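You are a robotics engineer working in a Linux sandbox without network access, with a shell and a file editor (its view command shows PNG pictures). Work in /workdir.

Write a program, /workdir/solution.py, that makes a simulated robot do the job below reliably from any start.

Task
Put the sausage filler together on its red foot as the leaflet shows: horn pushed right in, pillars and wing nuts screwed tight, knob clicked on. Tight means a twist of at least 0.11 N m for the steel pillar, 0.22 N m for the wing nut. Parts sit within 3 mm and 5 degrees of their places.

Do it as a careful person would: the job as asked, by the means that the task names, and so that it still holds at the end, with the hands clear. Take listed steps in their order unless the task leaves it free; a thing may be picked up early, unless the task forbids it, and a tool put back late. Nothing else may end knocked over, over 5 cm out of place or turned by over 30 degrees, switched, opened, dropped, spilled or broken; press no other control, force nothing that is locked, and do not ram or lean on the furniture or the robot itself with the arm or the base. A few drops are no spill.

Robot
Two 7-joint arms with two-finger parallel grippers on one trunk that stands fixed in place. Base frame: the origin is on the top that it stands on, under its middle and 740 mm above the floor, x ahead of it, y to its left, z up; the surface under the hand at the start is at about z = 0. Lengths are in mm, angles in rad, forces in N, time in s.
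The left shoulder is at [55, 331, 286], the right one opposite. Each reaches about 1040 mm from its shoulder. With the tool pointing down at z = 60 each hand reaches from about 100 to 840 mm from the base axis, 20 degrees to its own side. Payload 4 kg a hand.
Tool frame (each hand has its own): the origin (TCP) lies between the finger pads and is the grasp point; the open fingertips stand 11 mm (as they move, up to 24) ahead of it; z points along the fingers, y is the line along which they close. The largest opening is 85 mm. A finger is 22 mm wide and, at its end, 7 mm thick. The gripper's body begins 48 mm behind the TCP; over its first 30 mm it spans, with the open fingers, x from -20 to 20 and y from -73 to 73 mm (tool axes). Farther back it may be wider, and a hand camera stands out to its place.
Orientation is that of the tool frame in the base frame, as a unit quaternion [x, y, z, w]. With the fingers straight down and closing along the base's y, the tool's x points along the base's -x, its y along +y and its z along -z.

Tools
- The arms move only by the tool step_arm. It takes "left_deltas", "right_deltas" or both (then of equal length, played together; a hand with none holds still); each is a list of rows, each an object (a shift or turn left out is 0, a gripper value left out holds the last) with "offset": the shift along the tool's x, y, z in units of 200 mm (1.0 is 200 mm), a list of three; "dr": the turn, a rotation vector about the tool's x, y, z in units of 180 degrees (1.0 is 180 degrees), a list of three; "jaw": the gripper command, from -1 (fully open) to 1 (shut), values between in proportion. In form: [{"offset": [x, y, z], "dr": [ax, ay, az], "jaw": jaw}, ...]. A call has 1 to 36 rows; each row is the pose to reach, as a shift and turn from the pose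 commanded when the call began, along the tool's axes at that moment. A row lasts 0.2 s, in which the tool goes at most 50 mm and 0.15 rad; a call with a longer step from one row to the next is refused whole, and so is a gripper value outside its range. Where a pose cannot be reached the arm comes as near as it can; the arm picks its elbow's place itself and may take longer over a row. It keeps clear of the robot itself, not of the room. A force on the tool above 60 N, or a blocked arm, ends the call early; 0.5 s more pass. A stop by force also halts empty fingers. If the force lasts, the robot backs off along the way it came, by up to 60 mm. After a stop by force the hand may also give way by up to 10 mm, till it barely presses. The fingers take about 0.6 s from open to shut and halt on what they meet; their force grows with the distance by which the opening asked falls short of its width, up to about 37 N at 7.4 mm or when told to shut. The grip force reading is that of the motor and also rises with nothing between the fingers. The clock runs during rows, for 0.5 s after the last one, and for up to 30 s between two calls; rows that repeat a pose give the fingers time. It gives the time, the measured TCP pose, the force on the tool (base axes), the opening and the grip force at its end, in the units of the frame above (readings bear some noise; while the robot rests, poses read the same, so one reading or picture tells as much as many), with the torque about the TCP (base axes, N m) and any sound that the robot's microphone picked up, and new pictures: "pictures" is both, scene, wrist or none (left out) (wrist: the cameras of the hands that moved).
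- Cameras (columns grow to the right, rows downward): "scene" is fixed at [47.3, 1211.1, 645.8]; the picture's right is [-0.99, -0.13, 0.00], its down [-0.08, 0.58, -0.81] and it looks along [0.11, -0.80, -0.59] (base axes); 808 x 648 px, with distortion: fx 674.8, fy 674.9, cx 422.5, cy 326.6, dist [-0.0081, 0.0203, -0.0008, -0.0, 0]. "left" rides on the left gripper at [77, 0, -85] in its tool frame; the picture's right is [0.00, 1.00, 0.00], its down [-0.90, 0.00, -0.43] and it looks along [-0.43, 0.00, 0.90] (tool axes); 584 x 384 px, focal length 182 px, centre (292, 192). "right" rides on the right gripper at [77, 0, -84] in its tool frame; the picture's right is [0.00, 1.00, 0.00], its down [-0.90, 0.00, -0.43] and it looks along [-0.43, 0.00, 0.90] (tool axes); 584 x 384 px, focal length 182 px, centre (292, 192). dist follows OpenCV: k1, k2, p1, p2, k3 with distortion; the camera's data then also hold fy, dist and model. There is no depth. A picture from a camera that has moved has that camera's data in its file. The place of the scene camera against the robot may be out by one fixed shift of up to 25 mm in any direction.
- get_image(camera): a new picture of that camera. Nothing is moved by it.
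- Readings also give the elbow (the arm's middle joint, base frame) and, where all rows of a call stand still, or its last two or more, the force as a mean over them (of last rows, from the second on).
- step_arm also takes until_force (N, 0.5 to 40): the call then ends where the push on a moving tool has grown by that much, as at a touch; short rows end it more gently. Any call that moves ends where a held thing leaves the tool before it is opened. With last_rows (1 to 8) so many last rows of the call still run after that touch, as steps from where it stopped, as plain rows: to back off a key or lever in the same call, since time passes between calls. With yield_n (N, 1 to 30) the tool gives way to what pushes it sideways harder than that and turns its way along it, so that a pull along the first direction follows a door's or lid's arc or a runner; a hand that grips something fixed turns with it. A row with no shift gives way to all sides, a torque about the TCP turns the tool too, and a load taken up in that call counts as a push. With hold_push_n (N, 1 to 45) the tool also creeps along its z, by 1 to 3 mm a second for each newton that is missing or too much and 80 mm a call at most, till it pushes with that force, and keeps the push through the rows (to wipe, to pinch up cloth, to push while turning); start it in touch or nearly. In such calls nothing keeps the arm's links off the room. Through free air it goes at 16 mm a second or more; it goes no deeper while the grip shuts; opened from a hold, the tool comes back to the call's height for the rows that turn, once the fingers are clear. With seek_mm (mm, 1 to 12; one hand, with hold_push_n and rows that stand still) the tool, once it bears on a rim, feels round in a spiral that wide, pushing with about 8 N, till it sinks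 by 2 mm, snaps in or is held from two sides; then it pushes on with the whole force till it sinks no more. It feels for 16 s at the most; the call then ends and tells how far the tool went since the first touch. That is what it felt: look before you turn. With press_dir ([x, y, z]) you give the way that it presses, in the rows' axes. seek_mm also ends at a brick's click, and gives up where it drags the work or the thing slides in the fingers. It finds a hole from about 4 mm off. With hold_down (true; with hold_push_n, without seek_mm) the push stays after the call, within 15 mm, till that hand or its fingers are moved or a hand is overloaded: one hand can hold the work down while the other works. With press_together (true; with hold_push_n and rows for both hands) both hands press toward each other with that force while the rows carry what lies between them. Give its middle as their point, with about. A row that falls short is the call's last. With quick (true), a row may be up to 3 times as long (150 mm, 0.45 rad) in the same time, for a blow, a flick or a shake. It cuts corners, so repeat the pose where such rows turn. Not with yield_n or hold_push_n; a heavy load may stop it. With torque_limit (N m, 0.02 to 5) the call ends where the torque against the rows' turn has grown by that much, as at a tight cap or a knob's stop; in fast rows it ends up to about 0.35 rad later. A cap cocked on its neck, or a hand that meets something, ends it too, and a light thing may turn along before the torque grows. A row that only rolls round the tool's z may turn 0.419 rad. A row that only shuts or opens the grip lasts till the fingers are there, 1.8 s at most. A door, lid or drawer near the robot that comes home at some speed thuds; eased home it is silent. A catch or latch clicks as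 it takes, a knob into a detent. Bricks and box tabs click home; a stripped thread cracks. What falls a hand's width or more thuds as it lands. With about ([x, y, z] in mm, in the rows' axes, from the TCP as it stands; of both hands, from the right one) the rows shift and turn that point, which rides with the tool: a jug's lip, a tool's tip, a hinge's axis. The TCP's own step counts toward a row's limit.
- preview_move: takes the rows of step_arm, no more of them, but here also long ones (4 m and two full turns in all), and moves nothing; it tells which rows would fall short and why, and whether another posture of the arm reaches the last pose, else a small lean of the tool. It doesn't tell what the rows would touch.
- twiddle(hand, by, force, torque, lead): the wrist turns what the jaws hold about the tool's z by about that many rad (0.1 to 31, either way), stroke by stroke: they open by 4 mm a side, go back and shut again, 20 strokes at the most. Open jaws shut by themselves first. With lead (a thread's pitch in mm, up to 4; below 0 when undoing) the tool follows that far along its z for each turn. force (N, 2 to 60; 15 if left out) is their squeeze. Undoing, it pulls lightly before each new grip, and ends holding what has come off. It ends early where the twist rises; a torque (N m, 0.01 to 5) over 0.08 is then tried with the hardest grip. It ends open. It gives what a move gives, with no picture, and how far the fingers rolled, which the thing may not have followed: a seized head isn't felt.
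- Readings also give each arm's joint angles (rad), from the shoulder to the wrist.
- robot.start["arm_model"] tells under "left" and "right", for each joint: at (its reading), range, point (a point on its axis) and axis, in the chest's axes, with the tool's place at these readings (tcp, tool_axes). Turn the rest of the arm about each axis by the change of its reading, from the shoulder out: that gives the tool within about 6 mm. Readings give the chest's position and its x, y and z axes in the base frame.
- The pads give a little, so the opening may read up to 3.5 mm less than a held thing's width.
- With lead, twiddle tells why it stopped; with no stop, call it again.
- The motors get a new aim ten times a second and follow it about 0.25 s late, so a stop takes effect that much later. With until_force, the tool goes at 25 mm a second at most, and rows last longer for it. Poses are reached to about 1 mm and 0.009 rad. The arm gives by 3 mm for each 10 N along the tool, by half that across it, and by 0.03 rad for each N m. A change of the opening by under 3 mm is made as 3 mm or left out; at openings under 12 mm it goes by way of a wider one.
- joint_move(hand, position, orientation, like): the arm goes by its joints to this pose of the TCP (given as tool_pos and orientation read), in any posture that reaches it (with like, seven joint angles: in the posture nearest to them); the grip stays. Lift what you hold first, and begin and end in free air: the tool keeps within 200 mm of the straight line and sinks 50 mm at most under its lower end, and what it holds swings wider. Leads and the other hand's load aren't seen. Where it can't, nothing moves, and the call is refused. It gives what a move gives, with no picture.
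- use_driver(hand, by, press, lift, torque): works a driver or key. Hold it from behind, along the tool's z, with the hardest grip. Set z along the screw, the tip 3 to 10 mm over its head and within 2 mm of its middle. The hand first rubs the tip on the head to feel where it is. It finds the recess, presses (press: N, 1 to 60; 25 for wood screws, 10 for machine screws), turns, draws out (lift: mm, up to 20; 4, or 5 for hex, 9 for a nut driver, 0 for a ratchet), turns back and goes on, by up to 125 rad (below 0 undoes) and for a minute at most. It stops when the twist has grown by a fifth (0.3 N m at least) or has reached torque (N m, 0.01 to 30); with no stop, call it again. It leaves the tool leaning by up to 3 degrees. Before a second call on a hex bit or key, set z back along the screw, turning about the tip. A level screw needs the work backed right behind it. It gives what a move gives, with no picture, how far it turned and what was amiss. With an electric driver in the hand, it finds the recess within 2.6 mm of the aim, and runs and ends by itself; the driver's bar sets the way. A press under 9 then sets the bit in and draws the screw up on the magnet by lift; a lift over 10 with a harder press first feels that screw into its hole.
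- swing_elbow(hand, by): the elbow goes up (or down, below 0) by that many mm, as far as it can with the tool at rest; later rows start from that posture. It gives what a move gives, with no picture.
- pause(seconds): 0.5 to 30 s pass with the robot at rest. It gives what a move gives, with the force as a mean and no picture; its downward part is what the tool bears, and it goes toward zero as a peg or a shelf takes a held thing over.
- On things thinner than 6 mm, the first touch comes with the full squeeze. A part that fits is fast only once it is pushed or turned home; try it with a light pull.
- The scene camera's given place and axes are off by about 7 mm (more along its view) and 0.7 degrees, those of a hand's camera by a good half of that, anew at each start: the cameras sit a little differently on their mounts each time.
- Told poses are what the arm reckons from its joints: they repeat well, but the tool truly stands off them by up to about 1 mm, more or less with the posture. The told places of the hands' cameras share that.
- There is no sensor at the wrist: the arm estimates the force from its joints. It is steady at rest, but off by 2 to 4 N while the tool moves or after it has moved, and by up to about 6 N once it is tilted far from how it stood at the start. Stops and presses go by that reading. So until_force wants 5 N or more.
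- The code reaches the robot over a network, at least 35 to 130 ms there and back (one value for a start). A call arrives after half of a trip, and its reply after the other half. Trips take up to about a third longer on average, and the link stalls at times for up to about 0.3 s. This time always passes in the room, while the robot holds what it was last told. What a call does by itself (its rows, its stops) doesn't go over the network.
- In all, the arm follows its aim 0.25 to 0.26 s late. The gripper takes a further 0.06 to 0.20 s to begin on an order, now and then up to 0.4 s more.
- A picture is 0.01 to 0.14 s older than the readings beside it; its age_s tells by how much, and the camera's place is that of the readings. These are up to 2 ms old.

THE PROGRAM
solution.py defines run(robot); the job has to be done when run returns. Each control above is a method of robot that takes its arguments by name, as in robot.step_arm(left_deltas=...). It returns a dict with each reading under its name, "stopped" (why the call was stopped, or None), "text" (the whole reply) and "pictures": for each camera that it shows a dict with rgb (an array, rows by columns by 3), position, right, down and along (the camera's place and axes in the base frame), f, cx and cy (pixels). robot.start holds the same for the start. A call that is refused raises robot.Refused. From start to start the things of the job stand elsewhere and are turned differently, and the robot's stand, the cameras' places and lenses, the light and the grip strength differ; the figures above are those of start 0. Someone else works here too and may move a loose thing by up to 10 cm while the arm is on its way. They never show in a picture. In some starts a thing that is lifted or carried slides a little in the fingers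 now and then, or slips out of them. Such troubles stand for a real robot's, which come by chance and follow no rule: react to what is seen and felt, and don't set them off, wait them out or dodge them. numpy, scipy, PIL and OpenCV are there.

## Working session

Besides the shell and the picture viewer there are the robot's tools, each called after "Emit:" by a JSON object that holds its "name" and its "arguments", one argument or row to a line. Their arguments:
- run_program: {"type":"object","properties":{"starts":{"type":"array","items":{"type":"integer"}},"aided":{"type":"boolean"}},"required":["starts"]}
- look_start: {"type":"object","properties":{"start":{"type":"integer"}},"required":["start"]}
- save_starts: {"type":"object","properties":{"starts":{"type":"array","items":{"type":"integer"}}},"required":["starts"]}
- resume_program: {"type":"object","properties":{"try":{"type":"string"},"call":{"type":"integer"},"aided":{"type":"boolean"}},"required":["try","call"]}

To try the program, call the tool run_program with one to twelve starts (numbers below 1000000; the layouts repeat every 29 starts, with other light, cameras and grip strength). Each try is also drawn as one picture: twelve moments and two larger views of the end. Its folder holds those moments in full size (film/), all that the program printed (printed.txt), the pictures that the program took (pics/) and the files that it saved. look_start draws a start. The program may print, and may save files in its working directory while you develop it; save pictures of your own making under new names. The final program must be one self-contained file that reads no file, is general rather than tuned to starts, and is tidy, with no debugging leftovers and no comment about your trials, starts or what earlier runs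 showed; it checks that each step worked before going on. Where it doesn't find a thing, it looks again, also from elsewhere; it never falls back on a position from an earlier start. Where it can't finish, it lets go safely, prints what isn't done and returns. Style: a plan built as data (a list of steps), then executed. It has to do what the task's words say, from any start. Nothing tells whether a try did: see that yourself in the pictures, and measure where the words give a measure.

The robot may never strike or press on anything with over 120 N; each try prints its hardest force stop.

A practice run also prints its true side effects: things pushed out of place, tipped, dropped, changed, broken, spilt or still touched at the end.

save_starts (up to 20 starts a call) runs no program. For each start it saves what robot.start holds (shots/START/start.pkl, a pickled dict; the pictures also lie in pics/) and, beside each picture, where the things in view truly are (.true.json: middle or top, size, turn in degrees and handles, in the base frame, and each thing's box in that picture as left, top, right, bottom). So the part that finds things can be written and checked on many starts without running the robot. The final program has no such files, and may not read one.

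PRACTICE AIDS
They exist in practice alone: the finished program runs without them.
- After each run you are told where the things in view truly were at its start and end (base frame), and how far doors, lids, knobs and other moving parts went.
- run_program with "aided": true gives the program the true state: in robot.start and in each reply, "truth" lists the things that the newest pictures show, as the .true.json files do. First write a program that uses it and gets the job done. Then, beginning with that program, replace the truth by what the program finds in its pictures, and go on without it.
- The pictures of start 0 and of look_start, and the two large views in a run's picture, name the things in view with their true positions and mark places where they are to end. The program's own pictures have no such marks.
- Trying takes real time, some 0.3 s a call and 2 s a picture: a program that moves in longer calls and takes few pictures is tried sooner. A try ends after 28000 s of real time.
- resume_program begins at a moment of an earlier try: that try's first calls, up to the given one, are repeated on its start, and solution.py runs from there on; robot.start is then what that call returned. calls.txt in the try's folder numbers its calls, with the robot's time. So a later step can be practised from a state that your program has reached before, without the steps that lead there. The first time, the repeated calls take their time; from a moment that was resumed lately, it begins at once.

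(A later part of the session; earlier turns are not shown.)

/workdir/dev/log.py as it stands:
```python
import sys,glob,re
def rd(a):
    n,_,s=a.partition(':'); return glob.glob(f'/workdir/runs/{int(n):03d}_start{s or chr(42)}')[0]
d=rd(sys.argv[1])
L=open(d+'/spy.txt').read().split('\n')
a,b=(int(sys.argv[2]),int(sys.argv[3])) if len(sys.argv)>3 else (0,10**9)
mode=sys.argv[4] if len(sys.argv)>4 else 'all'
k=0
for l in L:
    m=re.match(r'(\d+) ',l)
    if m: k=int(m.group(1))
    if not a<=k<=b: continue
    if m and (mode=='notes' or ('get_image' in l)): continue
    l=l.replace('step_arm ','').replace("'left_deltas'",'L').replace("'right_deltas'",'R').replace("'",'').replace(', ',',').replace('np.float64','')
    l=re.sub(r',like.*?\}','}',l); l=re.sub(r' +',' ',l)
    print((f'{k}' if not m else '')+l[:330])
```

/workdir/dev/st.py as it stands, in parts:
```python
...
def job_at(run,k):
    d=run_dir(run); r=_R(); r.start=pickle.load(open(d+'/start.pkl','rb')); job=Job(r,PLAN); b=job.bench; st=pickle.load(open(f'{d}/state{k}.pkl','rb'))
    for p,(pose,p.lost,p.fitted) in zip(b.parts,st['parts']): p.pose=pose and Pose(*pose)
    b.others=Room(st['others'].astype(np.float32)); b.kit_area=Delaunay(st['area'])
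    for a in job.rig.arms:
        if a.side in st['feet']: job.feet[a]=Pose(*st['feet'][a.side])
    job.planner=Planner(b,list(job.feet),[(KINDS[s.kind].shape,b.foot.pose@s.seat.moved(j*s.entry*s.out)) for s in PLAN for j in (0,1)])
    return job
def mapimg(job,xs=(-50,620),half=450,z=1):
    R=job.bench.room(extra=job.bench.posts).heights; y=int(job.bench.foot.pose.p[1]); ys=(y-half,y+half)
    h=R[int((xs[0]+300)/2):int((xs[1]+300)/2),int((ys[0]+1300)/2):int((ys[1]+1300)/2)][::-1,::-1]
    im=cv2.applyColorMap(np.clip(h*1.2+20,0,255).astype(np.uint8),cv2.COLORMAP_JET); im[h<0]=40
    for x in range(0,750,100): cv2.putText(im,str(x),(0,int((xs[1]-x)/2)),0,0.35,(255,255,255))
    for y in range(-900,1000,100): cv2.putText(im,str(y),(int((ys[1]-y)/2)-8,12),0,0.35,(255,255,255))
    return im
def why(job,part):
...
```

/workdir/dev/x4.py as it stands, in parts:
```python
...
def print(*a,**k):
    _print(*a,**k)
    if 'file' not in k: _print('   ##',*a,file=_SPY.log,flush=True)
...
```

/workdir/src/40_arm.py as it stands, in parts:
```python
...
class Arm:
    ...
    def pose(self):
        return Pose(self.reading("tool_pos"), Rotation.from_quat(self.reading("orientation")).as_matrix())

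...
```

Emit:
{"name": "run_program", "arguments": {
  "starts": [141,150],
  "aided": true
}}

```text
start 141: the program ran to its end; ended at 2433 s after 987 calls; force stops 0; side effects: none; picture: runs/067_start141/film.png
truly, at the start (base frame, mm): orange seal ring middle [54.0, -183.0, 4.0], turned -85.0 degrees; steel barrel middle [176.0, -123.0, 45.0], turned -35.0 degrees; white piston middle [335.0, -188.0, 66.0], turned 168.0 degrees; red crossbar middle [169.0, 31.0, 7.0], turned -120.0 degrees; rubber buffer middle [144.0, -198.0, 7.0], turned -80.0 degrees; white filling horn middle [349.0, 250.0, 13.0], turned -81.0 degrees; steel pillar middle [335.0, 128.0, 88.0], turned -87.0 degrees; steel pillar middle [395.0, 131.0, 88.0], turned -87.0 degrees; wing nut middle [241.0, 334.0, 11.0], turned 10.0 degrees; wing nut middle [202.0, 180.0, 11.0], turned -97.0 degrees; wooden push knob middle [329.0, -271.0, 17.0], turned 121.0 degrees; green resistor block middle [364.0, -396.0, 11.0], turned -87.0 degrees; sausage filler leaflet middle [581.0, -10.0, 133.0], turned -78.0 degrees; blue link middle [302.0, -397.0, 8.0], turned -87.0 degrees; blue link middle [357.0, -480.0, 8.0], turned -94.0 degrees; blue link middle [240.0, -395.0, 8.0], turned -94.0 degrees
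truly, at the end (base frame, mm): orange seal ring middle [310.0, -30.0, 59.0], turned 78.0 degrees; steel barrel middle [310.0, -30.0, 108.0], turned 12.0 degrees; white piston middle [309.0, -30.0, 141.0], turned 58.0 degrees; red crossbar middle [310.0, -30.0, 161.0], turned 89.0 degrees; rubber buffer middle [310.0, -30.0, 175.0], turned 30.0 degrees; white filling horn middle [220.0, -29.0, 32.0], turned 89.0 degrees; steel pillar middle [310.0, 32.0, 102.0], turned -120.0 degrees; steel pillar middle [310.0, -92.0, 102.0], turned 46.0 degrees; wing nut middle [310.0, 32.0, 184.0], turned 113.0 degrees; wing nut middle [310.0, -92.0, 184.0], turned 143.0 degrees; wooden push knob middle [222.0, 214.0, 17.0], turned 110.0 degrees; biltong box leaflet middle [201.0, 815.0, 133.0], turned 90.0 degrees; circuit leaflet middle [569.0, -680.0, 133.0], turned -90.0 degrees
horn: test drop
horn: done
pillar: test drop
pillar: done
pillar: test drop
pillar: the pillar is not where it was
pillar: done
ring: test drop
ring: done
barrel: test drop
barrel: done
piston: test drop
piston: done
crossbar: test drop
crossbar: done
nut: test drop
nut: done
nut: test drop
nut: done
buffer: test drop
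buffer: done
knob: test drop
solution.py:1780: RuntimeWarning: invalid value encountered in arccos
  return f"err {m-t['centre']} yaw {np.degrees(pose.yaw):.1f}/{t['yaw']} tilt {np.degrees(np.arccos(min(1,pose.R[2,2]))):.1f}/{t.get('tilt')} z0 {t.get('foot_top_z')}"
knob: the right arm does not reach [172.  69.  47.]
knob: the right arm does not reach [246. 138.  49.]
knob: the right arm does not reach [202. 153.  49.]
knob: the right arm does not reach [202. 153.  49.]
knob: the right arm does not reach [202. 153.  49.]
knob: the right arm does not reach [202. 153.  49.]
knob: the right arm does not reach [202. 153.  49.]
knob: the right arm does not reach [202. 153.  49.]
knob: the right arm does not reach [202. 153.  49.]
knob: the right arm does not reach [202. 154.  49.]
knob: the right arm does not reach [202. 154.  48.]
FAILED the knob could not be fitted
knob: done
Perhaps not done: the nut does not show in its place.

start 150: the program ran to its end; ended at 3760 s after 1193 calls; force stops 0; side effects: none; picture: runs/067_start150/film.png
truly, at the start (base frame, mm): orange seal ring middle [163.0, -337.0, 4.0], turned 77.0 degrees; steel barrel middle [352.0, -378.0, 45.0], turned 4.0 degrees; white piston middle [195.0, -426.0, 66.0], turned -49.0 degrees; red crossbar middle [93.0, -118.0, 7.0], turned 143.0 degrees; rubber buffer middle [179.0, -552.0, 7.0], turned -41.0 degrees; white filling horn middle [269.0, 0.0, 13.0], turned -88.0 degrees; steel pillar middle [296.0, -67.0, 88.0], turned -88.0 degrees; steel pillar middle [356.0, -65.0, 88.0], turned -88.0 degrees; wing nut middle [207.0, 94.0, 11.0], turned -106.0 degrees; wing nut middle [351.0, 51.0, 11.0], turned -9.0 degrees; wooden push knob middle [447.0, -522.0, 17.0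], turned 50.0 degrees; sausage filler leaflet middle [542.0, -222.0, 133.0], turned -95.0 degrees; pillar block middle [326.0, -66.0, 13.0], turned 2.0 degrees; green resistor block middle [364.0, -596.0, 11.0], turned -87.0 degrees; blue link middle [302.0, -597.0, 8.0], turned -87.0 degrees; clear front panel middle [372.0, 225.0, 112.0], turned 90.0 degrees
truly, at the end (base frame, mm): orange seal ring middle [189.0, -102.0, 4.0], turned 149.0 degrees; steel barrel middle [310.0, -231.0, 100.0], turned 68.0 degrees; white piston middle [321.0, -368.0, 66.0], turned 54.0 degrees; red crossbar middle [312.0, -230.0, 155.0], turned -91.0 degrees; white filling horn middle [220.0, -229.0, 32.0], turned 88.0 degrees; steel pillar middle [310.0, -292.0, 102.0], turned -164.0 degrees; steel pillar middle [110.0, -271.0, 9.0], turned -60.0 degrees; wing nut middle [441.0, -72.0, 8.0], turned -42.0 degrees; wing nut middle [351.0, 51.0, 11.0], turned -9.0 degrees; wooden push knob middle [225.0, -358.0, 18.0], turned -2.0 degrees; blue link middle [235.0, -680.0, 8.0], turned -87.0 degrees; blue link middle [295.0, -677.0, 8.0], turned -89.0 degrees; circuit leaflet middle [568.0, -880.0, 133.0], turned -90.0 degrees; blue link middle [357.0, -680.0, 8.0], turned -94.0 degrees; blue link middle [302.0, -597.0, 8.0], turned -87.0 degrees; blue link middle [240.0, -595.0, 8.0], turned -94.0 degrees
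horn: test drop
horn: done
pillar: test drop
pillar: done
pillar: there is no room to move the pillar
pillar: there is no room to move the pillar
pillar: there is no room to move the pillar
pillar: there is no room to move the pillar
pillar: there is no room to move the pillar
pillar: there is no room to move the pillar
pillar: there is no room to move the pillar
pillar: there is no room to move the pillar
pillar: there is no room to move the pillar
pillar: there is no room to move the pillar
pillar: there is no room to move the pillar
pillar: there is no room to move the pillar
FAILED the pillar could not be fitted
pillar: done
ring: the left arm does not reach [ 190. -343.  192.]
ring: test drop
ring: done
barrel: test drop
barrel: the barrel is not where it was
barrel: the barrel is not where it was
barrel: there is no room to move the barrel
barrel: there is no room to move the barrel
barrel: there is no room to move the barrel
barrel: there is no room to move the barrel
barrel: there is no room to move the barrel
barrel: there is no room to move the barrel
barrel: there is no room to move the barrel
barrel: there is no room to move the barrel
barrel: there is no room to move the barrel
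FAILED the barrel could not be fitted
barrel: done
piston: test drop
piston: done
crossbar: test drop
crossbar: done
nut: test drop
nut: done
nut: there is no room to move the nut
nut: there is no room to move the nut
nut: there is no room to move the nut
nut: there is no room to move the nut
nut: there is no room to move the nut
nut: there is no room to move the nut
nut: there is no room to move the nut
nut: there is no room to move the nut
nut: there is no room to move the nut
nut: there is no room to move the nut
nut: there is no room to move the nut
nut: there is no room to move the nut
FAILED the nut could not be fitted
nut: done
buffer: test drop
buffer: done
knob: test drop
knob: done
```

```bash
cd /workdir; grep STEP runs/067_start141/spy.txt | tail -1; a=$(grep "STEP 10" runs/067_start141/spy.txt | awk '{print $NF}'); python3 dev/log.py 067:141 $a $((a+82)) | grep -v "# feel\|joint_move\|# > circle\|# fit" | cut -c1-260 | head -70
```

```text
   # =========== STEP 10 knob at spy call 897
897 ## buffer: done
897 # =========== STEP 10 knob at spy call 897
897 # > take knob left tilt 7 fits True [ 329.09 -270.43 0. ]->[310.63 -29.36 193. ]
898 2227.3 {L: 2} p=[310.6,-29.2,307.5] F=[-0.7,1.1,0.8] T=[0.01,0.12,0.05] w=85.2 g=0.0 q=1.05,0.22,0.16,1.61,-0.09,1.18,0.43 
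901 # confirm knob n=1 sup=0.76 moved [0.79 0.08 0. ] err [ 0.88 0.64 -0.5 ] yaw -75.0/121.0 tilt 0.0/0 z0 [0.0,33.0]
902 2233.7 {L: 1} p=[329.4,-268.0,190.5] F=[-0.3,-0.3,2.1] T=[0.13,0.19,0.04] w=54.4 g=0.0 q=1.14,0.83,0.01,0.97,-0.03,1.21,0.18 
903 2238.5 {L: 21,until_force: 9} p=[329.4,-269.6,87.7] F=[-1.6,1.4,2.3] T=[-0.15,-0.11,0.17] w=54.4 g=0.1 q=1.13,0.93,-0.01,1.12,-0.02,0.96,0.18 
904 2239.3 {L: 1} p=[329.3,-268.0,83.9] F=[-0.6,0.5,2.6] T=[0.06,0.02,0.06] w=54.4 g=0.0 q=1.12,0.93,-0.01,1.12,-0.03,0.96,0.19 
905 # confirm knob n=1 sup=0.68 moved [ 0.18 -0.59 0. ] err [ 1.05 0.05 -0.5 ] yaw -75.0/121.0 tilt 0.0/0 z0 [0.0,33.0]
906 2241.8 {L: 9,until_force: 9} p=[329.5,-268.8,42.9] F=[-0.3,0.4,2.3] T=[0.06,0.06,0.13] w=54.4 g=0.0 q=1.13,0.99,-0.01,1.14,-0.02,0.89,0.18 
907 2242.6 {L: 1} p=[329.9,-269.5,38.6] F=[0.1,0.4,0.9] T=[0.05,0.05,0.06] w=54.4 g=0.0 q=1.13,1.00,-0.01,1.14,-0.02,0.88,0.19 
908 2244.3 {L: 1} p=[330.0,-269.5,39.1] F=[0.0,0.6,1.1] T=[0.05,0.05,0.05] w=42.0 g=29.5 q=1.13,1.00,-0.01,1.14,-0.02,0.88,0.19 
908 # > insert 
908 # > carry_over 
909 2247.8 {L: 4} p=[307.0,-208.5,64.2] F=[0.5,0.3,4.3] T=[0.23,0.13,0.0] w=42.0 g=29.5 q=1.11,0.83,-0.02,1.44,-0.01,0.75,0.18 
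911 2253.1 {L: 16} p=[310.4,-28.0,261.3] F=[-1.0,0.3,0.5] T=[0.11,-0.08,-0.01] w=42.0 g=29.3 q=0.99,0.27,0.08,1.71,-0.08,1.05,0.44 
911 # DROP knob [310.77 -29.36 222.2 ]
912 2254.9 {L: 4} p=[310.3,-27.8,261.1] F=[-0.7,0.2,0.5] T=[0.11,-0.04,-0.01] w=54.0 g=0.1 q=0.99,0.27,0.08,1.71,-0.08,1.05,0.44 heard: thud
913 2256.3 {L: 1} p=[310.3,-27.8,261.1] F=[-0.7,0.1,0.5] T=[0.11,-0.03,-0.01] w=0.0 g=24.0 q=0.99,0.27,0.08,1.71,-0.08,1.05,0.44 
913 ## knob: test drop
913 # > recover 
913 # > let_go 
914 2257.6 {L: 1} p=[310.3,-27.8,261.1] F=[-0.6,0.2,0.6] T=[0.1,-0.03,-0.01] w=54.4 g=0.0 q=0.99,0.27,0.08,1.71,-0.08,1.05,0.44 
914 # > look_round 
915 2258.4 {L: 1} p=[310.3,-27.8,281.0] F=[0.2,0.6,1.9] T=[-0.04,0.18,-0.06] w=54.4 g=0.1 q=0.99,0.25,0.08,1.67,-0.08,1.11,0.43 
916 2259.6 {L: 1} p=[310.4,-27.9,280.9] F=[-0.1,0.7,2.1] T=[-0.05,0.14,-0.06] w=85.2 g=0.0 q=0.99,0.25,0.08,1.67,-0.08,1.11,0.43 
924 # sightings knob [(0.27,0.56,428,25,16),(0.21,0.51,430,27,19),(0.15,0.5,423,22,16),(0.12,0.35,374,143,19)]
924 # search knob (array([428., 25., 16.]),err [ 1.83 1.48 -0.5 ] yaw -0.0/96.0 tilt 180.0/180 z0 [0.0,33.0])
924 # truth {name: wooden push knob,centre: [426.0,24.0,17.0],size: [42.0,42.0,33.0],yaw: 96.0,tilt: 180,foot_top_z: [0.0,33.0]}
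924 # > take knob left tilt 165 fits False [427.83 25.48 33. ]->[400. 250.64 33. ]
926 # confirm knob n=1 sup=0.54 moved [-0.62 1.54 0. ] err [ 1.21 3.02 -0.5 ] yaw 75.0/96.0 tilt nan/180 z0 [0.0,33.0]
927 2306.2 {L: 1} p=[426.7,23.5,224.5] F=[-1.5,0.2,2.7] T=[-0.11,-0.09,0.08] w=54.4 g=0.0 q=0.80,0.56,-0.05,1.39,0.25,1.34,0.91 
928 2312.9 {L: 30,until_force: 9} p=[425.9,23.5,75.1] F=[-1.5,2.7,3.0] T=[-0.38,0.0,-0.02] w=54.4 g=0.1 q=0.83,0.76,-0.02,1.57,0.28,0.97,0.81 
929 2313.7 {L: 1} p=[427.6,23.5,71.5] F=[-0.5,1.1,3.9] T=[-0.22,0.16,0.13] w=54.4 g=0.1 q=0.82,0.77,-0.02,1.58,0.28,0.96,0.82 
930 # confirm knob n=1 sup=0.45 moved [-0.04 -1.84 0. ] err [ 1.17 1.18 -0.5 ] yaw 75.0/96.0 tilt nan/180 z0 [0.0,33.0]
931 2316.5 {L: 9,until_force: 9} p=[426.0,22.0,30.3] F=[-2.8,-0.5,3.7] T=[-0.1,-0.25,0.04] w=54.4 g=0.1 q=0.83,0.84,-0.01,1.59,0.30,0.88,0.79 
932 2317.3 {L: 1} p=[425.6,20.4,25.9] F=[-0.9,0.6,3.2] T=[-0.17,0.06,-0.05] w=54.4 g=0.1 q=0.83,0.85,-0.01,1.59,0.29,0.87,0.78 
933 2319.0 {L: 1} p=[425.6,20.4,26.0] F=[-0.7,0.6,3.4] T=[-0.18,0.07,-0.04] w=41.6 g=28.9 q=0.83,0.85,-0.01,1.59,0.30,0.87,0.78 
933 # > set_down 
933 # > carry_over 
934 2324.5 {L: 17} p=[384.9,239.4,50.7] F=[-2.3,0.2,0.9] T=[0.07,-0.12,0.05] w=41.6 g=29.4 q=0.54,0.61,0.11,2.08,0.25,0.63,0.73 
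936 2327.2 {L: 2} p=[399.9,245.8,50.9] F=[-1.8,1.1,2.3] T=[-0.05,0.03,-0.11] w=41.6 g=29.3 q=0.45,0.58,-0.02,2.14,0.54,0.53,0.89 
937 2328.2 {L: 2,until_force: 9} p=[398.5,246.3,41.7] F=[-1.2,0.5,0.5] T=[0.12,0.06,-0.07] w=41.6 g=29.6 q=0.47,0.60,0.00,2.15,0.55,0.50,0.87 
937 # > see_cargo 
939 2331.0 {L: 23,until_force: 5} p=[398.6,246.0,25.9] F=[-3.4,1.3,3.3] T=[-0.22,-0.33,-0.13] w=41.6 g=29.5 q=0.48,0.65,0.02,2.16,0.57,0.46,0.83 stopped in row 10 (left hand): the force on the tool changed by as much as was asked; the commanded pose now lies o
939 # > let_go 
940 2332.2 {L: 1} p=[398.6,246.0,25.8] F=[-3.3,1.1,3.5] T=[-0.21,-0.34,-0.13] w=54.0 g=0.1 q=0.48,0.65,0.02,2.16,0.57,0.46,0.83 
940 # > take knob right tilt 115 fits False [400. 250.64 33. ]->[ 333.16 -246.95 12.71]
941 2338.3 {L: 7} p=[398.4,245.1,309.5] F=[-2.6,2.3,0.8] T=[-0.18,-0.19,-0.13] w=54.0 g=0.1 q=0.32,0.14,-0.17,1.74,0.29,1.34,1.26 
942 2339.6 {L: 1} p=[398.5,245.3,309.3] F=[-3.3,1.2,1.0] T=[0.0,-0.27,-0.18] w=85.2 g=0.2 q=0.32,0.14,-0.17,1.73,0.29,1.34,1.26 
949 # confirm knob n=1 sup=0.71 moved [-0.26 -1.13 0. ] err [-0.26 0.51 -0.5 ] yaw -165.0/96.0 tilt 180.0/180 z0 [0.0,33.0]
950 2357.8 {R: 1} p=[387.2,246.8,208.7] F=[-3.5,3.0,2.6] T=[-0.19,0.04,-0.52] w=54.0 g=0.1 q=1.46,0.80,0.00,1.63,1.54,1.00,-2.33 
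951 2364.0 {R: 28,until_force: 9} p=[386.9,245.7,71.0] F=[-4.4,3.8,0.6] T=[0.03,-0.25,-0.58] w=54.0 g=0.2 q=1.48,1.08,0.04,1.62,1.70,0.99,-2.65 
952 2364.8 {R: 1} p=[387.0,245.7,66.3] F=[-3.7,4.3,1.2] T=[-0.06,-0.24,-0.61] w=54.0 g=0.1 q=1.48,1.09,0.04,1.62,1.70,1.00,-2.67 
953 # confirm knob n=1 sup=0.56 moved [2.33 0.18 0. ] err [ 2.07 0.69 -0.5 ] yaw -165.0/96.0 tilt 180.0/180 z0 [0.0,33.0]
954 2367.4 {R: 9,until_force: 9} p=[389.8,246.9,25.0] F=[-2.9,3.7,1.3] T=[-0.33,-0.07,-0.61] w=54.0 g=0.1 q=1.48,1.18,0.04,1.58,1.73,1.00,-2.73 
955 2368.2 {R: 1} p=[388.4,245.6,21.7] F=[-3.5,3.9,1.7] T=[-0.21,0.02,-0.59] w=54.0 g=0.0 q=1.48,1.18,0.04,1.58,1.73,1.00,-2.72 
956 2369.4 {R: 1} p=[388.3,245.6,21.8] F=[-3.5,3.7,1.9] T=[-0.18,0.01,-0.57] w=41.2 g=30.1 q=1.48,1.18,0.04,1.58,1.73,1.00,-2.72 
956 # > set_down 
956 # > carry_over 
957 2375.5 {R: 18} p=[211.1,208.1,46.8] F=[-4.2,4.1,-2.6] T=[-0.1,-0.54,-0.82] w=41.2 g=29.1 q=1.71,1.07,-0.13,1.93,1.81,1.19,-2.96 right hand out of reach,approached as far as the arm can: row 13 (row 13: the arm would meet the robots body; short by 24.0 mm a
957 ## knob: the right arm does not reach [172. 69. 47.]
957 # > recover 
957 # > see_cargo 
958 # > set_down 
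958 # > carry_over 
959 2378.6 {R: 5} p=[211.2,208.0,49.9] F=[-3.9,3.4,-2.8] T=[0.01,-0.56,-0.72] w=41.2 g=29.8 q=1.71,1.06,-0.13,1.93,1.81,1.19,-2.95 right hand out of reach,approached as far as the arm can: row 2 (row 2: the arm would meet the robots body; short by 11.0 mm and 
959 ## knob: the right arm does not reach [246. 138. 49.]
959 # > recover 
959 # > see_cargo 
```

View /workdir/runs/067_start150/film.png

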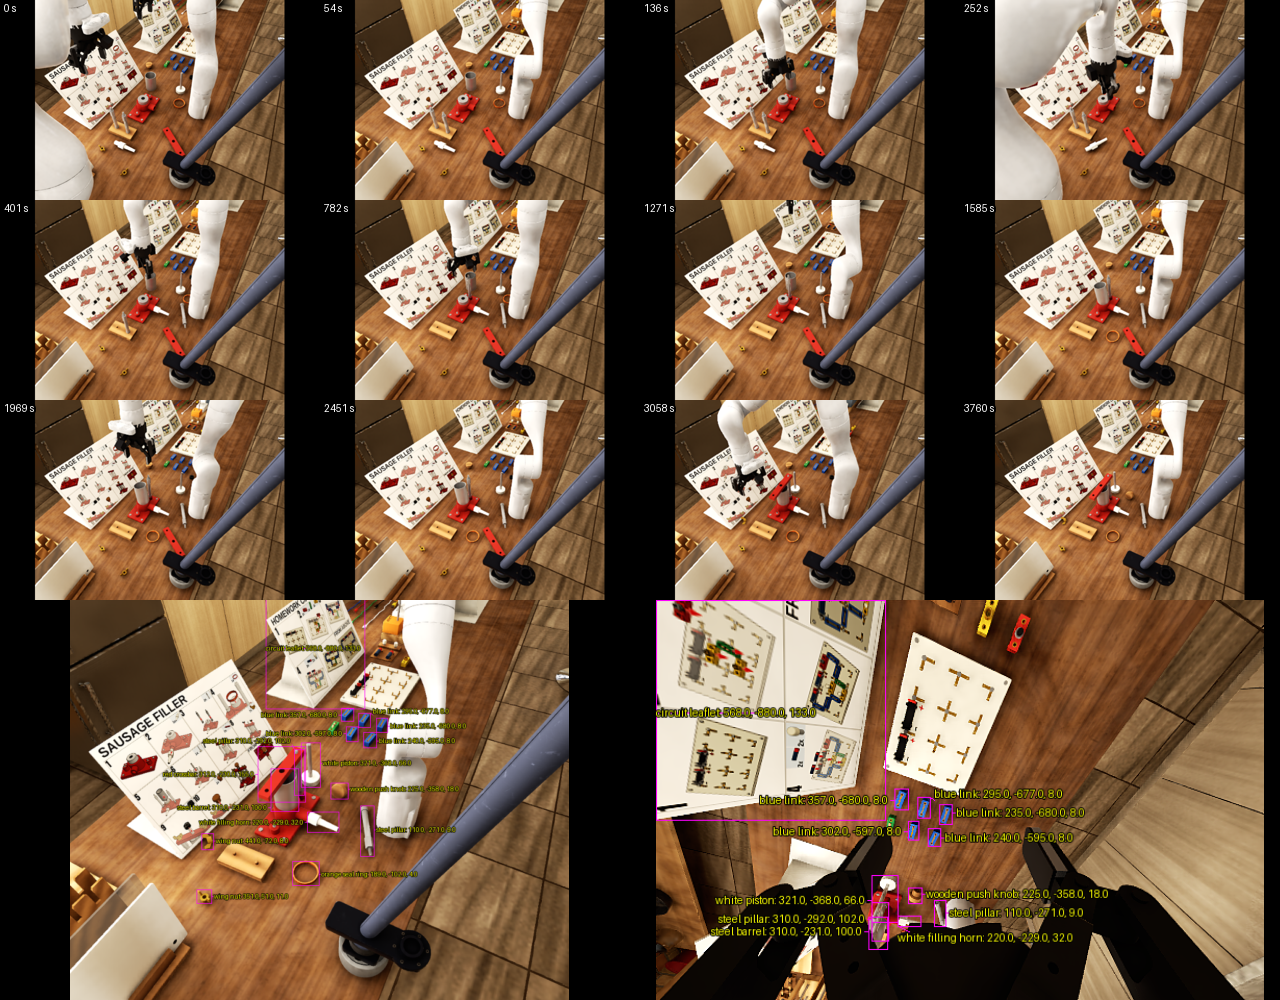

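```bash
cd /workdir; python3 dev/log.py 067:150 90 1193 notes | grep "STEP\|DROP\|# search\|# truth\|## .*\(reach\|not where\)" | awk '!s[substr($0,index($0,"#"),60)]++' | cut -c1-190 | head -60
```

```text
93 # search block (array([326.,-64., 8.]),err [ 0.36 1.52 -5. ] yaw 1.9/2.0 tilt 0.0/0 z0 [0.0,25.0])
93 # search horn (array([269., 1., 13.]),err [ 0.46 1. -0.36] yaw 1.8/-88.0 tilt 0.0/90 z0 [0.0,25.0])
93 # search pillar (array([296.,-66., 88.]),err [0.37 1.16 0.2 ] yaw 3.4/-88.0 tilt 0.0/0 z0 [16.0,161.0])
93 # search pillar (array([357.,-64., 88.]),err [0.64 1.09 0.2 ] yaw 1.3/-88.0 tilt 0.0/0 z0 [16.0,161.0])
93 # search ring (array([ 164.,-336., 4.]),err [0.79 0.52 0. ] yaw -0.0/77.0 tilt 0.0/0 z0 [0.0,8.0])
93 # search barrel (array([ 353.,-377., 45.]),err [1.34 0.71 0. ] yaw -0.0/4.0 tilt 0.0/0 z0 [0.0,90.0])
93 # search piston (array([ 196.,-425., 66.]),err [1.08 1. 0. ] yaw -0.0/-49.0 tilt 0.0/0 z0 [0.0,132.0])
93 # search crossbar (array([ 93.,-117., 7.]),err [-0.15 1.2 0. ] yaw 143.5/143.0 tilt 0.0/0 z0 [0.0,14.0])
93 # search nut (array([351., 52., 10.]),err [ 0.37 0.95 -0.75] yaw 170.5/-9.0 tilt 0.0/0 z0 [0.0,21.0])
93 # search nut (array([206., 95., 10.]),err [-0.71 1.45 -0.75] yaw 74.2/-106.0 tilt 0.0/0 z0 [0.0,21.0])
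93 # search buffer (array([ 180.,-553., 7.]),err [ 0.81 -0.65 0. ] yaw -0.0/-41.0 tilt 0.0/0 z0 [0.0,14.0])
93 # search knob (array([ 448.,-521., 16.]),err [ 1.15 1.23 -0.5 ] yaw -0.0/50.0 tilt 0.0/0 z0 [0.0,33.0])
93 # =========== STEP 0 horn at spy call 93
106 # DROP horn [211.53 4.19 25.14]
124 # search horn (array([230.,-32., 13.]),err [-0.38 0.43 -0.36] yaw 59.0/149.0 tilt 0.0/90 z0 [0.0,25.0])
124 # truth {name: white filling horn,centre: [230.0,-32.0,13.0],size: [29.0,25.0,102.0],yaw: 149.0,tilt: 90,foot_top_z: [0.0,25.0]}
149 # =========== STEP 1 pillar at spy call 149
163 # DROP pillar [ 311.14 -290.87 52.5 ]
176 # search pillar (array([ 113.,-271., 11.]),err [2.54 0.41 2.22] yaw 120.3/-60.0 tilt 91.5/91 z0 [-1.0,19.0])
176 # truth {name: steel pillar,centre: [296.0,-67.0,88.0],size: [19.0,20.0,144.0],yaw: -88.0,tilt: 0,foot_top_z: [16.0,161.0]}
176 # truth {name: steel pillar,centre: [110.0,-271.0,9.0],size: [19.0,20.0,144.0],yaw: -60.0,tilt: 91,foot_top_z: [-1.0,19.0]}
236 # =========== STEP 2 pillar at spy call 236
246 # truth {name: steel pillar,centre: [310.0,-292.0,102.0],size: [19.0,20.0,144.0],yaw: -164.0,tilt: 0,foot_top_z: [30.0,175.0]}
339 # =========== STEP 3 ring at spy call 339
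345 ## ring: the left arm does not reach [ 190. -343. 192.]
360 # search ring (array([ 132.,-386., 4.]),err [ 1.81 -0.1 0. ] yaw -0.0/83.0 tilt 0.0/0 z0 [0.0,8.0])
360 # truth {name: orange seal ring,centre: [130.0,-386.0,4.0],size: [60.0,60.0,8.0],yaw: 83.0,tilt: 0,foot_top_z: [0.0,8.0]}
375 # DROP ring [ 179.35 -101.86 25. ]
388 # search ring (array([ 189.,-101., 4.]),err [0.38 0.61 0. ] yaw -0.0/149.0 tilt 0.0/0 z0 [0.0,8.0])
388 # truth {name: orange seal ring,centre: [189.0,-102.0,4.0],size: [60.0,60.0,8.0],yaw: 149.0,tilt: 0,foot_top_z: [0.0,8.0]}
388 # =========== STEP 4 barrel at spy call 388
402 # DROP barrel [ 310. -228.85 88.3 ]
417 # search barrel LOST
417 # truth {name: steel barrel,centre: [317.0,-234.0,105.0],size: [58.0,58.0,90.0],yaw: 67.0,tilt: 11,foot_top_z: [55.0,156.0]}
552 # search barrel (array([ 262.,-673., 29.]),err [ -55.05 -439.12 -76. ] yaw 1.1/67.0 tilt 90.0/11 z0 [55.0,156.0])
556 ## barrel: the barrel is not where it was
701 # search barrel (array([ 262.,-672., 29.]),err [ -54.82 -438.07 -76. ] yaw 1.0/67.0 tilt 90.0/11 z0 [55.0,156.0])
856 # search barrel (array([ 70.,324., 40.]),err [-247.41 558.02 -65.18] yaw 28.5/67.0 tilt 105.3/11 z0 [55.0,156.0])
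929 # =========== STEP 5 piston at spy call 929
943 # DROP piston [ 314.05 -378.03 25. ]
956 # search piston (array([ 323.,-368., 66.]),err [1.52 0.32 0. ] yaw -0.0/54.0 tilt 0.0/0 z0 [0.0,132.0])
956 # truth {name: white piston,centre: [321.0,-368.0,66.0],size: [51.0,51.0,132.0],yaw: 54.0,tilt: 0,foot_top_z: [0.0,132.0]}
956 # =========== STEP 6 crossbar at spy call 956
975 # DROP crossbar [ 310.61 -229.81 189.4 ]
992 # truth {name: red crossbar,centre: [312.0,-230.0,155.0],size: [156.0,28.0,14.0],yaw: -91.0,tilt: 6,foot_top_z: [139.0,171.0]}
992 # =========== STEP 7 nut at spy call 992
1005 # DROP nut [380.54 -93.83 85.63]
1018 # search nut (array([440.,-66., 9.]),err [-0.64 5.68 1.1 ] yaw 123.2/-42.0 tilt 90.0/90 z0 [-7.0,23.0])
1018 # truth {name: wing nut,centre: [441.0,-72.0,8.0],size: [38.0,18.0,21.0],yaw: -42.0,tilt: 90,foot_top_z: [-7.0,23.0]}
1018 # truth {name: wing nut,centre: [351.0,51.0,11.0],size: [38.0,18.0,21.0],yaw: -9.0,tilt: 0,foot_top_z: [0.0,21.0]}
1018 # =========== STEP 8 nut at spy call 1018
1120 # =========== STEP 9 buffer at spy call 1120
1132 # DROP buffer [ 402.54 -332.44 59.34]
1145 # search buffer (array([ 365.,-322., 10.]),err [ 0.68 -0.05 -4.18] yaw -0.8/10.0 tilt 13.5/142 z0 [-3.0,30.0])
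1145 # truth {name: rubber buffer,centre: [364.0,-322.0,14.0],size: [26.0,26.0,14.0],yaw: 10.0,tilt: 142,foot_top_z: [-3.0,30.0]}
1145 # =========== STEP 10 knob at spy call 1145
1158 # DROP knob [ 390.95 -457.18 42.4 ]
1171 # search knob (array([ 481.,-503., 16.]),err [ 1.33 1.2 -0.5 ] yaw -0.0/174.0 tilt 180.0/180 z0 [0.0,33.0])
1171 # truth {name: wooden push knob,centre: [480.0,-504.0,17.0],size: [42.0,42.0,33.0],yaw: 174.0,tilt: 180,foot_top_z: [0.0,33.0]}
```

```bash
cd /workdir/dev; cat > t1.py <<'EOF'
from st import *
ims=[]
for k,name in ((2,'pillar'),(5,'barrel'),(8,'nut')):
    job=job_at('067:150',k); ims.append(mapimg(job,half=330))
    for p in job.bench.parts:
        if p.kind.name==name and p.pose:
            print(k,name,p.fitted,p.middle,p.pose.R[:,2])
            if not p.fitted: print(sorted(why(job,p),key=lambda r:(r[3]<0,r[4]))[:14])
cv2.imwrite('out/a.png',np.hstack(ims))
EOF
python3 t1.py
```

```text
2 pillar True [ 311.14 -290.87  102.2 ] [0. 0. 1.]
2 pillar False [ 112.54 -270.59   11.22] [-0.5   0.86 -0.03]
[('l', 0, 90, np.float64(0.03), 339, np.float64(inf)), ('l', 0, 90, np.float64(0.03), 339, np.float64(inf)), ('l', 1, 90, np.float64(0.06), 355, np.float64(inf)), ('l', 1, 90, np.float64(0.06), 355, np.float64(inf)), ('l', 2, 90, np.float64(0.09), 378, np.float64(inf)), ('l', 2, 90, np.float64(0.09), 378, np.float64(inf)), ('l', 2, 75, np.float64(0.02), 380, np.float64(inf)), ('l', 2, 75, np.float64(0.02), 380, np.float64(inf)), ('l', 0, 75, np.float64(-0.05), -102, inf), ('r', 0, 75, np.float64(-0.29), -102, inf), ('l', 0, 60, np.float64(-0.14), 123, inf), ('l', 0, 60, np.float64(-0.14), 123, inf), ('r', 0, 60, np.float64(-0.23), 123, inf), ('r', 0, 60, np.float64(-0.23), 123, inf)]
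5 barrel False [ 69.59 324.02  39.82] [ 0.85  0.46 -0.26]
[('l', 1, 105, np.float64(-0.68), 364, inf), ('l', 1, 105, np.float64(-0.68), 364, inf), ('r', 1, 105, np.float64(-0.15), 364, inf), ('r', 1, 105, np.float64(-0.15), 364, inf), ('l', 1, 115, np.float64(-0.94), 366, inf), ('l', 1, 115, np.float64(-0.94), 366, inf), ('r', 1, 115, np.float64(-0.1), 366, inf), ('r', 1, 115, np.float64(-0.1), 366, inf), ('l', 1, 120, np.float64(-0.99), 367, inf), ('l', 1, 90, np.float64(-0.68), 367, inf), ('l', 1, 90, np.float64(-0.68), 367, inf), ('l', 1, 120, np.float64(-0.99), 367, inf), ('r', 1, 120, np.float64(-0.14), 367, inf), ('r', 1, 90, np.float64(-0.3), 367, inf)]
8 nut True [351.37  51.95  10.25] [0. 0. 1.]
8 nut False [440.36 -66.32   9.1 ] [0.84 0.55 0.  ]
[('l', 3, 115, np.float64(0.48), 11, np.float64(inf)), ('l', 3, 120, np.float64(0.44), 13, np.float64(inf)), ('l', 2, 115, np.float64(0.48), 15, np.float64(inf)), ('l', 3, 120, np.float64(0.45), 18, np.float64(inf)), ('l', 3, 115, np.float64(0.48), 20, np.float64(inf)), ('l', 3, 105, np.float64(0.47), 21, np.float64(inf)), ('l', 3, 105, np.float64(0.47), 21, np.float64(inf)), ('l', 2, 105, np.float64(0.47), 25, np.float64(inf)), ('l', 2, 105, np.float64(0.47), 25, np.float64(inf)), ('l', 2, 120, np.float64(0.46), 27, np.float64(inf)), ('l', 3, 90, np.float64(0.42), 27, np.float64(inf)), ('l', 3, 90, np.float64(0.42), 27, np.float64(inf)), ('r', 3, 90, np.float64(0.4), 27, np.float64(inf)), ('l', 2, 115, np.float64(0.49), 28, np.float64(inf))]
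```

View /workdir/dev/out/a.png

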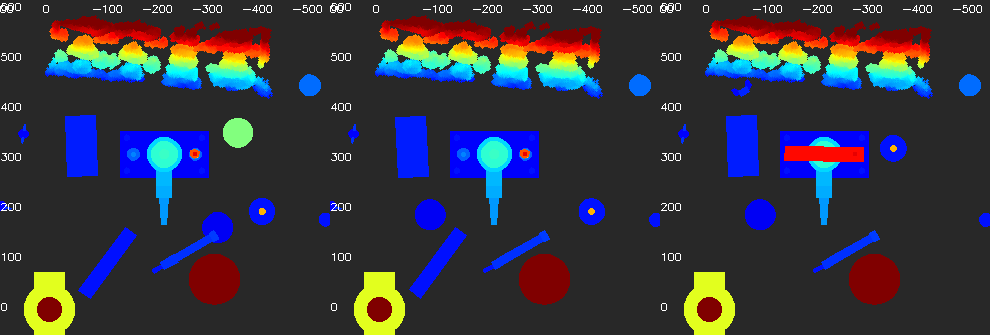

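```bash
cd /workdir; cat src/30_vision.py | sed -n 78,170p; cat dev/x4.py; cat dev/rv.py; grep -n "def pointing_down" -A6 src/10_geometry.py; grep -n "def ring_of" -A4 src/*.py
```

```text
        camera = self.camera()
        return np.c_[self.focal * X, self.focal * Y, [*self.centre, 1]] @ camera.R.T @ np.c_[X, Y, z * Z - camera.p]

    def shows(self, points):
        """Which points lie in the picture, and not behind the fingers."""
        pixels = self.project(points)
        inside = np.all((pixels > 3) & (pixels < np.array(self.image.shape[1::-1]) - 4), axis=1)
        to_tool = self.tool.inverse()
        return inside & ~self.fingers.hides(to_tool.apply(points), to_tool.apply(self.camera().p))

    def outline(self, shape, pose, screens=()):
        """The shape's edge points that show here, with their pixels and normals in the picture."""
        eye = self.camera().p
        points, directions = shape.outline(pose.inverse().apply(eye))
        shown = self.shows(pose.apply(points))
        for screen, where in screens:
            shown &= ~screen.hides((where.inverse() @ pose).apply(points), where.inverse().apply(eye))
        points, directions = points[shown], directions[shown]
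        pixels = self.project(pose.apply(points))
        along = self.project(pose.apply(points + 0.1 * directions)) - pixels
        return points, pixels, along[:, ::-1] * (1, -1) / (length(along)[:, None] + 1e-9)

    def edges_near(self, pixels, normals, reach):
        """For each pixel, how far along its normal the best edge lies, and how clear it is (0 to 1)."""
        if not len(pixels):
            return np.zeros(0), np.zeros(0)
        steps = np.arange(-reach - 1, reach + 1.01, 0.5)
        profile = self.sample(self.image, pixels[:, None] + steps[:, None] * normals[:, None], cv2.INTER_CUBIC)
        slope = length(profile[:, 2:] - profile[:, :-2])
        before, here, after, steps = slope[:, :-2], slope[:, 1:-1], slope[:, 2:], steps[2:-2]
        merit = here * (here >= before) * (here >= after) * np.exp(-0.5 * (steps / reach) ** 2)
        best = np.arange(len(pixels)), merit.argmax(1)
        bend = np.minimum(before[best] - 2 * here[best] + after[best], -1e-6)
        offsets = steps[best[1]] + np.clip(0.25 * (before[best] - after[best]) / bend, -0.5, 0.5)
        contrast = (merit[best] > 0) * here[best] / (profile.mean((1, 2)) + 20)
        return offsets, contrast ** 2 / (contrast ** 2 + 0.15 ** 2)


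def best_of(fits):
    return max(fits, key=lambda found: found.support)


def support(shape, pose, views, screens=()):
    """The share of the shape's outline that lies on edges in the pictures."""
    found = [view.edges_near(*view.outline(shape, pose, screens)[1:], 2) for view in views]
    offsets, clearness = np.hstack(found)
    return (clearness * np.exp(-0.5 * (offsets / 0.7) ** 2)).sum() / (len(offsets) + 10)


def fit(shape, pose, views, spread, reaches=(6, 4, 2.5, 1.5, 1.5), axes=np.eye(3), about=(0, 0, 0),
        screens=(), lens=None):
    """Lay the shape's outline on the edges in the pictures.

    spread tells how far the pose may be off, along and about the given axes. With a lens, that
    camera's place on the hand is corrected too. Screens are (shape, pose) of things in the way.
    """
    spread = np.r_[spread, LENS_SPREAD * (lens is not None)]
    free = np.flatnonzero(spread)
    drift = np.r_[np.zeros(6), lens.error if lens else np.zeros(6)]

    def changed(change):
        return pose.nudged(np.r_[axes @ change[:3], axes @ change[3:6]], np.asarray(about, float))

    def misses(change):
        where = changed(change)
        return np.concatenate([((view.project(where.apply(points), change[6:]) - aims) * normals).sum(1)
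                               for view, points, aims, normals, _ in matches])

    for reach in reaches:
        matches = []
        for view in views:
            points, pixels, normals = view.outline(shape, pose, screens)
            offsets, clearness = view.edges_near(pixels, normals, reach)
            matches.append((view, points, pixels + offsets[:, None] * normals, normals, clearness))
        clearness = np.concatenate([match[-1] for match in matches])
        miss = misses(np.zeros(12))
        slopes = np.array([(misses(1e-3 * spread * unit) - miss) / 1e-3 for unit in np.eye(12)[free]]).T
        step = np.zeros(len(free))
        for scale in reach * np.array([1, 0.5, 0.3, 0.3]):
            weighted = slopes.T * clearness / (1 + ((miss + slopes @ step) / scale) ** 2)
            step = -np.linalg.solve(weighted @ slopes + np.eye(len(free)),
                                    weighted @ miss + drift[free] / spread[free])
        change = np.zeros(12)
        change[free] = step * spread[free]
        pose, drift = changed(change), drift + change
        if lens:
            lens.error = drift[6:]
    return Fit(pose, support(shape, pose, views, screens))

NAME={'red foot':'foot','pillar block':'block','white filling horn':'horn','steel pillar':'pillar','orange seal ring':'ring','steel barrel':'barrel','white piston':'piston','red crossbar':'crossbar','wing nut':'nut','rubber buffer':'buffer','wooden push knob':'knob'}
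def note(*a): print('   #',*a,file=_SPY.log,flush=True)
def vs_truth(name,pose):
    sh=KINDS[name].shape; m=pose.apply(sh.middle)
    T=[t for t in _SPY.truth or [] if NAME.get(t['name'])==name]
    if not T: return 'no truth'
    t=min(T,key=lambda t:length(m-t['centre']))
    return f"err {m-t['centre']} yaw {np.degrees(pose.yaw):.1f}/{t['yaw']} tilt {np.degrees(np.arccos(min(1,pose.R[2,2]))):.1f}/{t.get('tilt')} z0 {t.get('foot_top_z')}"
_fit=fit; _quiet=[0]
def fit(shape,pose,views,*a,**k):
    f=_fit(shape,pose,views,*a,**k)
    if not _quiet[0]:
        name=[n for n,kd in KINDS.items() if kd.shape is shape][0]
        note('fit',name,f'n={len(views)} sup={f.support:.2f} moved',f.pose.apply(shape.middle)-pose.apply(shape.middle),vs_truth(name,f.pose))
    return f
def _wrap(cls,name,before=None,after=None):
    g=getattr(cls,name)
    def h(self,*a,**k):
        note('>',name,before(self,*a,**k) if before else '')
        r=g(self,*a,**k)
        if after: note('<',name,after(self,r,*a))
        return r
    setattr(cls,name,h)
_ex=Bench.examine; _S=[]
def _e(self,sg,*a):
    r=_ex(self,sg,*a); _S.append((r.part.kind.name,round(float(r.rating),2),round(float(sg.rating),2),*r.part.middle.round().astype(int).tolist())); return r
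Bench.examine=_e
_search=Bench.search
def _s(self,ov,parts,**k):
    lost=[p for p in parts if p.lost]; _quiet[0]=1; _search(self,ov,parts,**k); _quiet[0]=0
    for n in {s[0] for s in _S}: note('sightings',n,sorted([s[1:] for s in _S if s[0]==n])[::-1][:4])
    _S.clear()
    for p in lost: note('search',p.kind.name,'LOST' if p.lost else (p.middle.round(),vs_truth(p.kind.name,p.pose)))
Bench.search=_s
_conf=Bench.confirm
def _c(self,part,views,*a):
    before=part.middle; _quiet[0]=1; s=_conf(self,part,views,*a); _quiet[0]=0
    note('confirm',part.kind.name,f'n={len(views)}',f'LOST {s:.2f}' if part.lost else f'sup={s:.2f} moved {part.middle-before}',vs_truth(part.kind.name,part.pose))
    return s
Bench.confirm=_c
_wrap(Hands,'take',lambda s,m:f'{m.part.kind.name} {m.arm.side} tilt {np.degrees(m.grip.tilt):.0f} fits {m.fits} {m.start.p}->{m.end.p}')
for _n in ('carry_over','set_down','let_go','circle','see_cargo'): _wrap(Hands,_n)
for _n in ('insert','recover','look_round','shows_in_place'): _wrap(Job,_n)
_wrap(Job,'catch_thread',after=lambda s,r:r)
_feel=Arm.feel
def _f(self,goal,force,pace=2.0):
    r=_feel(self,goal,force,pace); c=_JOB.cargo
    note('feel',r,'short',self.pose.p-goal.p,(self.pose@c.held).p if c else ''); return r
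Arm.feel=_f
_init=Job.__init__
def _i(self,*a):
    global _JOB
    _JOB=self; _init(self,*a)
Job.__init__=_i
def _state():
    b=_JOB.bench
    return dict(parts=[(p.pose and tuple(p.pose),p.lost,p.fitted) for p in b.parts],others=b.others.heights,first=[(p.kind.name,tuple(p.pose)) for p in b.first_places],area=b.kit_area.points,
        lens=[(a.lens.error,[(tuple(t),tuple(c)) for t,c in a.lens.sightings]) for a in _JOB.rig.arms],feet={a.side:tuple(p) for a,p in _JOB.feet.items()},arm=_JOB.arm.side)
_do=Job.do; _k=[0]
def _d(self,step):
    k=[i for i,s in enumerate(PLAN) if s is step][0]
    st=_state(); st['others']=st['others'].astype(np.float16); _pk.dump(st,open(f'state{k}.pkl','wb')); note('=========== STEP',k,step.kind,'at spy call',_SPY.n)
    _do(self,step)
Job.do=_d
_print=print
def print(*a,**k):
    _print(*a,**k)
    if 'file' not in k: _print('   ##',*a,file=_SPY.log,flush=True)
_run=run
def _survey_files(d):
    import glob; return sorted(glob.glob(d+'/r0*.pkl'))[:32]
def run(robot):
    global _SPY
    _SPY=Spy(robot)
    if RESUME:
        d,k=RESUME; st=_pk.load(open(f'{d}/state{k}.pkl','rb')) if isinstance(d,str) else d
        _SPY.start.setdefault('arm_model',_pk.load(open(f'{d}/start.pkl','rb'))['arm_model'])
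        def gb(job):
            b=job.bench
            for p,(pose,p.lost,p.fitted) in zip(b.parts,st['parts']): p.pose=pose and Pose(*pose)
            b.others=Room(st['others'].astype(np.float32)); b.kit_area=Delaunay(st['area'])
            for a,(e,s) in zip(job.rig.arms,st['lens']):
                a.lens.error=e
                for t,c in s: a.lens.note(Pose(*t),Pose(*c))
                if a.side in st['feet']: job.feet[a]=Pose(*st['feet'][a.side])
                if a.side==st['arm']: job.arm=a
            b.first_places=[Part(KINDS[n],Pose(*p)) for n,p in st['first']]
            for f in _survey_files(d):
                side,pic=list(_pk.load(open(f,'rb'))['pictures'].items())[0]; ln=job.rig.arms[side=='right'].lens
                cam=Pose(np.array(pic['position'],float),Rotation.from_matrix(np.c_[pic['right'],pic['down'],pic['along']]).as_matrix())
                b.survey.append(View(pic,ln,cam.moved(-ln.offset)@ln.mount.inverse(),85))
            job.planner=Planner(b,list(job.feet),[(KINDS[s.kind].shape,b.foot.pose@s.seat.moved(j*s.entry*s.out)) for s in PLAN for j in (0,1)])
            do=job.do; job.do=lambda step: None if [i for i,s in enumerate(PLAN) if s is step][0]<k else do(step)
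        Job.get_bearings=gb
    _run(_SPY)
RESUME=None
from lib import *
NAME={'pillar block':'block','white filling horn':'horn','steel pillar':'pillar','orange seal ring':'ring','steel barrel':'barrel','white piston':'piston','red crossbar':'crossbar','wing nut':'nut','rubber buffer':'buffer','wooden push knob':'knob'}
import re
def view_at(n,k):
    d=run_dir(n); r=reply(n,k); side,p=list(r['pictures'].items())[0]
    st=pickle.load(open(sorted(glob.glob(d+'/state*.pkl'))[-1],'rb')); e,s=st['lens'][side=='right']
    lens=Lens(); lens.error=e
    for t,c in s: lens.note(Pose(*t),Pose(*c))
    w=85
    for l in open(d+'/spy.txt'):
        m=re.match(r'(\d+) .* w=([\d.]+)',l)
        if m and int(m.group(1))<k: w=float(m.group(2))
    cam=Pose(np.array(p['position'],float),Rotation.from_matrix(np.c_[p['right'],p['down'],p['along']]).as_matrix())
    return View(p,lens,cam.moved(-lens.offset)@lens.mount.inverse(),w),r.get('truth')
def true_pose(T,name,near=None):
    ts=[t for t in T if NAME.get(t['name'])==name]; t=ts[0] if near is None else min(ts,key=lambda t:length(np.subtract(t['centre'][:2],near)))
    yaw=np.radians(t['yaw']+90*(name in('horn','pillar'))); sh=KINDS[name].shape; p=upright(0,0,0,yaw)
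    return p.moved(t['centre']-p.apply(sh.middle))
73:def pointing_down(yaw, tilt=0.0):
74-    """Tool axes whose camera faces along yaw; a tilt swings the fingers to the camera's side."""
75-    return turn(yaw * Z) @ np.diag([-1.0, 1.0, -1.0]) @ turn(tilt * Y)
76-
77-
78-class Solid:
79-    """A convex piece between two polygons, with sample points along its edges."""
src/10_geometry.py:19:def ring_of(radius, count):
src/10_geometry.py-20-    return [radius * heading(2 * PI * k / count) for k in range(count)]
src/10_geometry.py-21-
src/10_geometry.py-22-
src/10_geometry.py-23-def bearing(vector):
```

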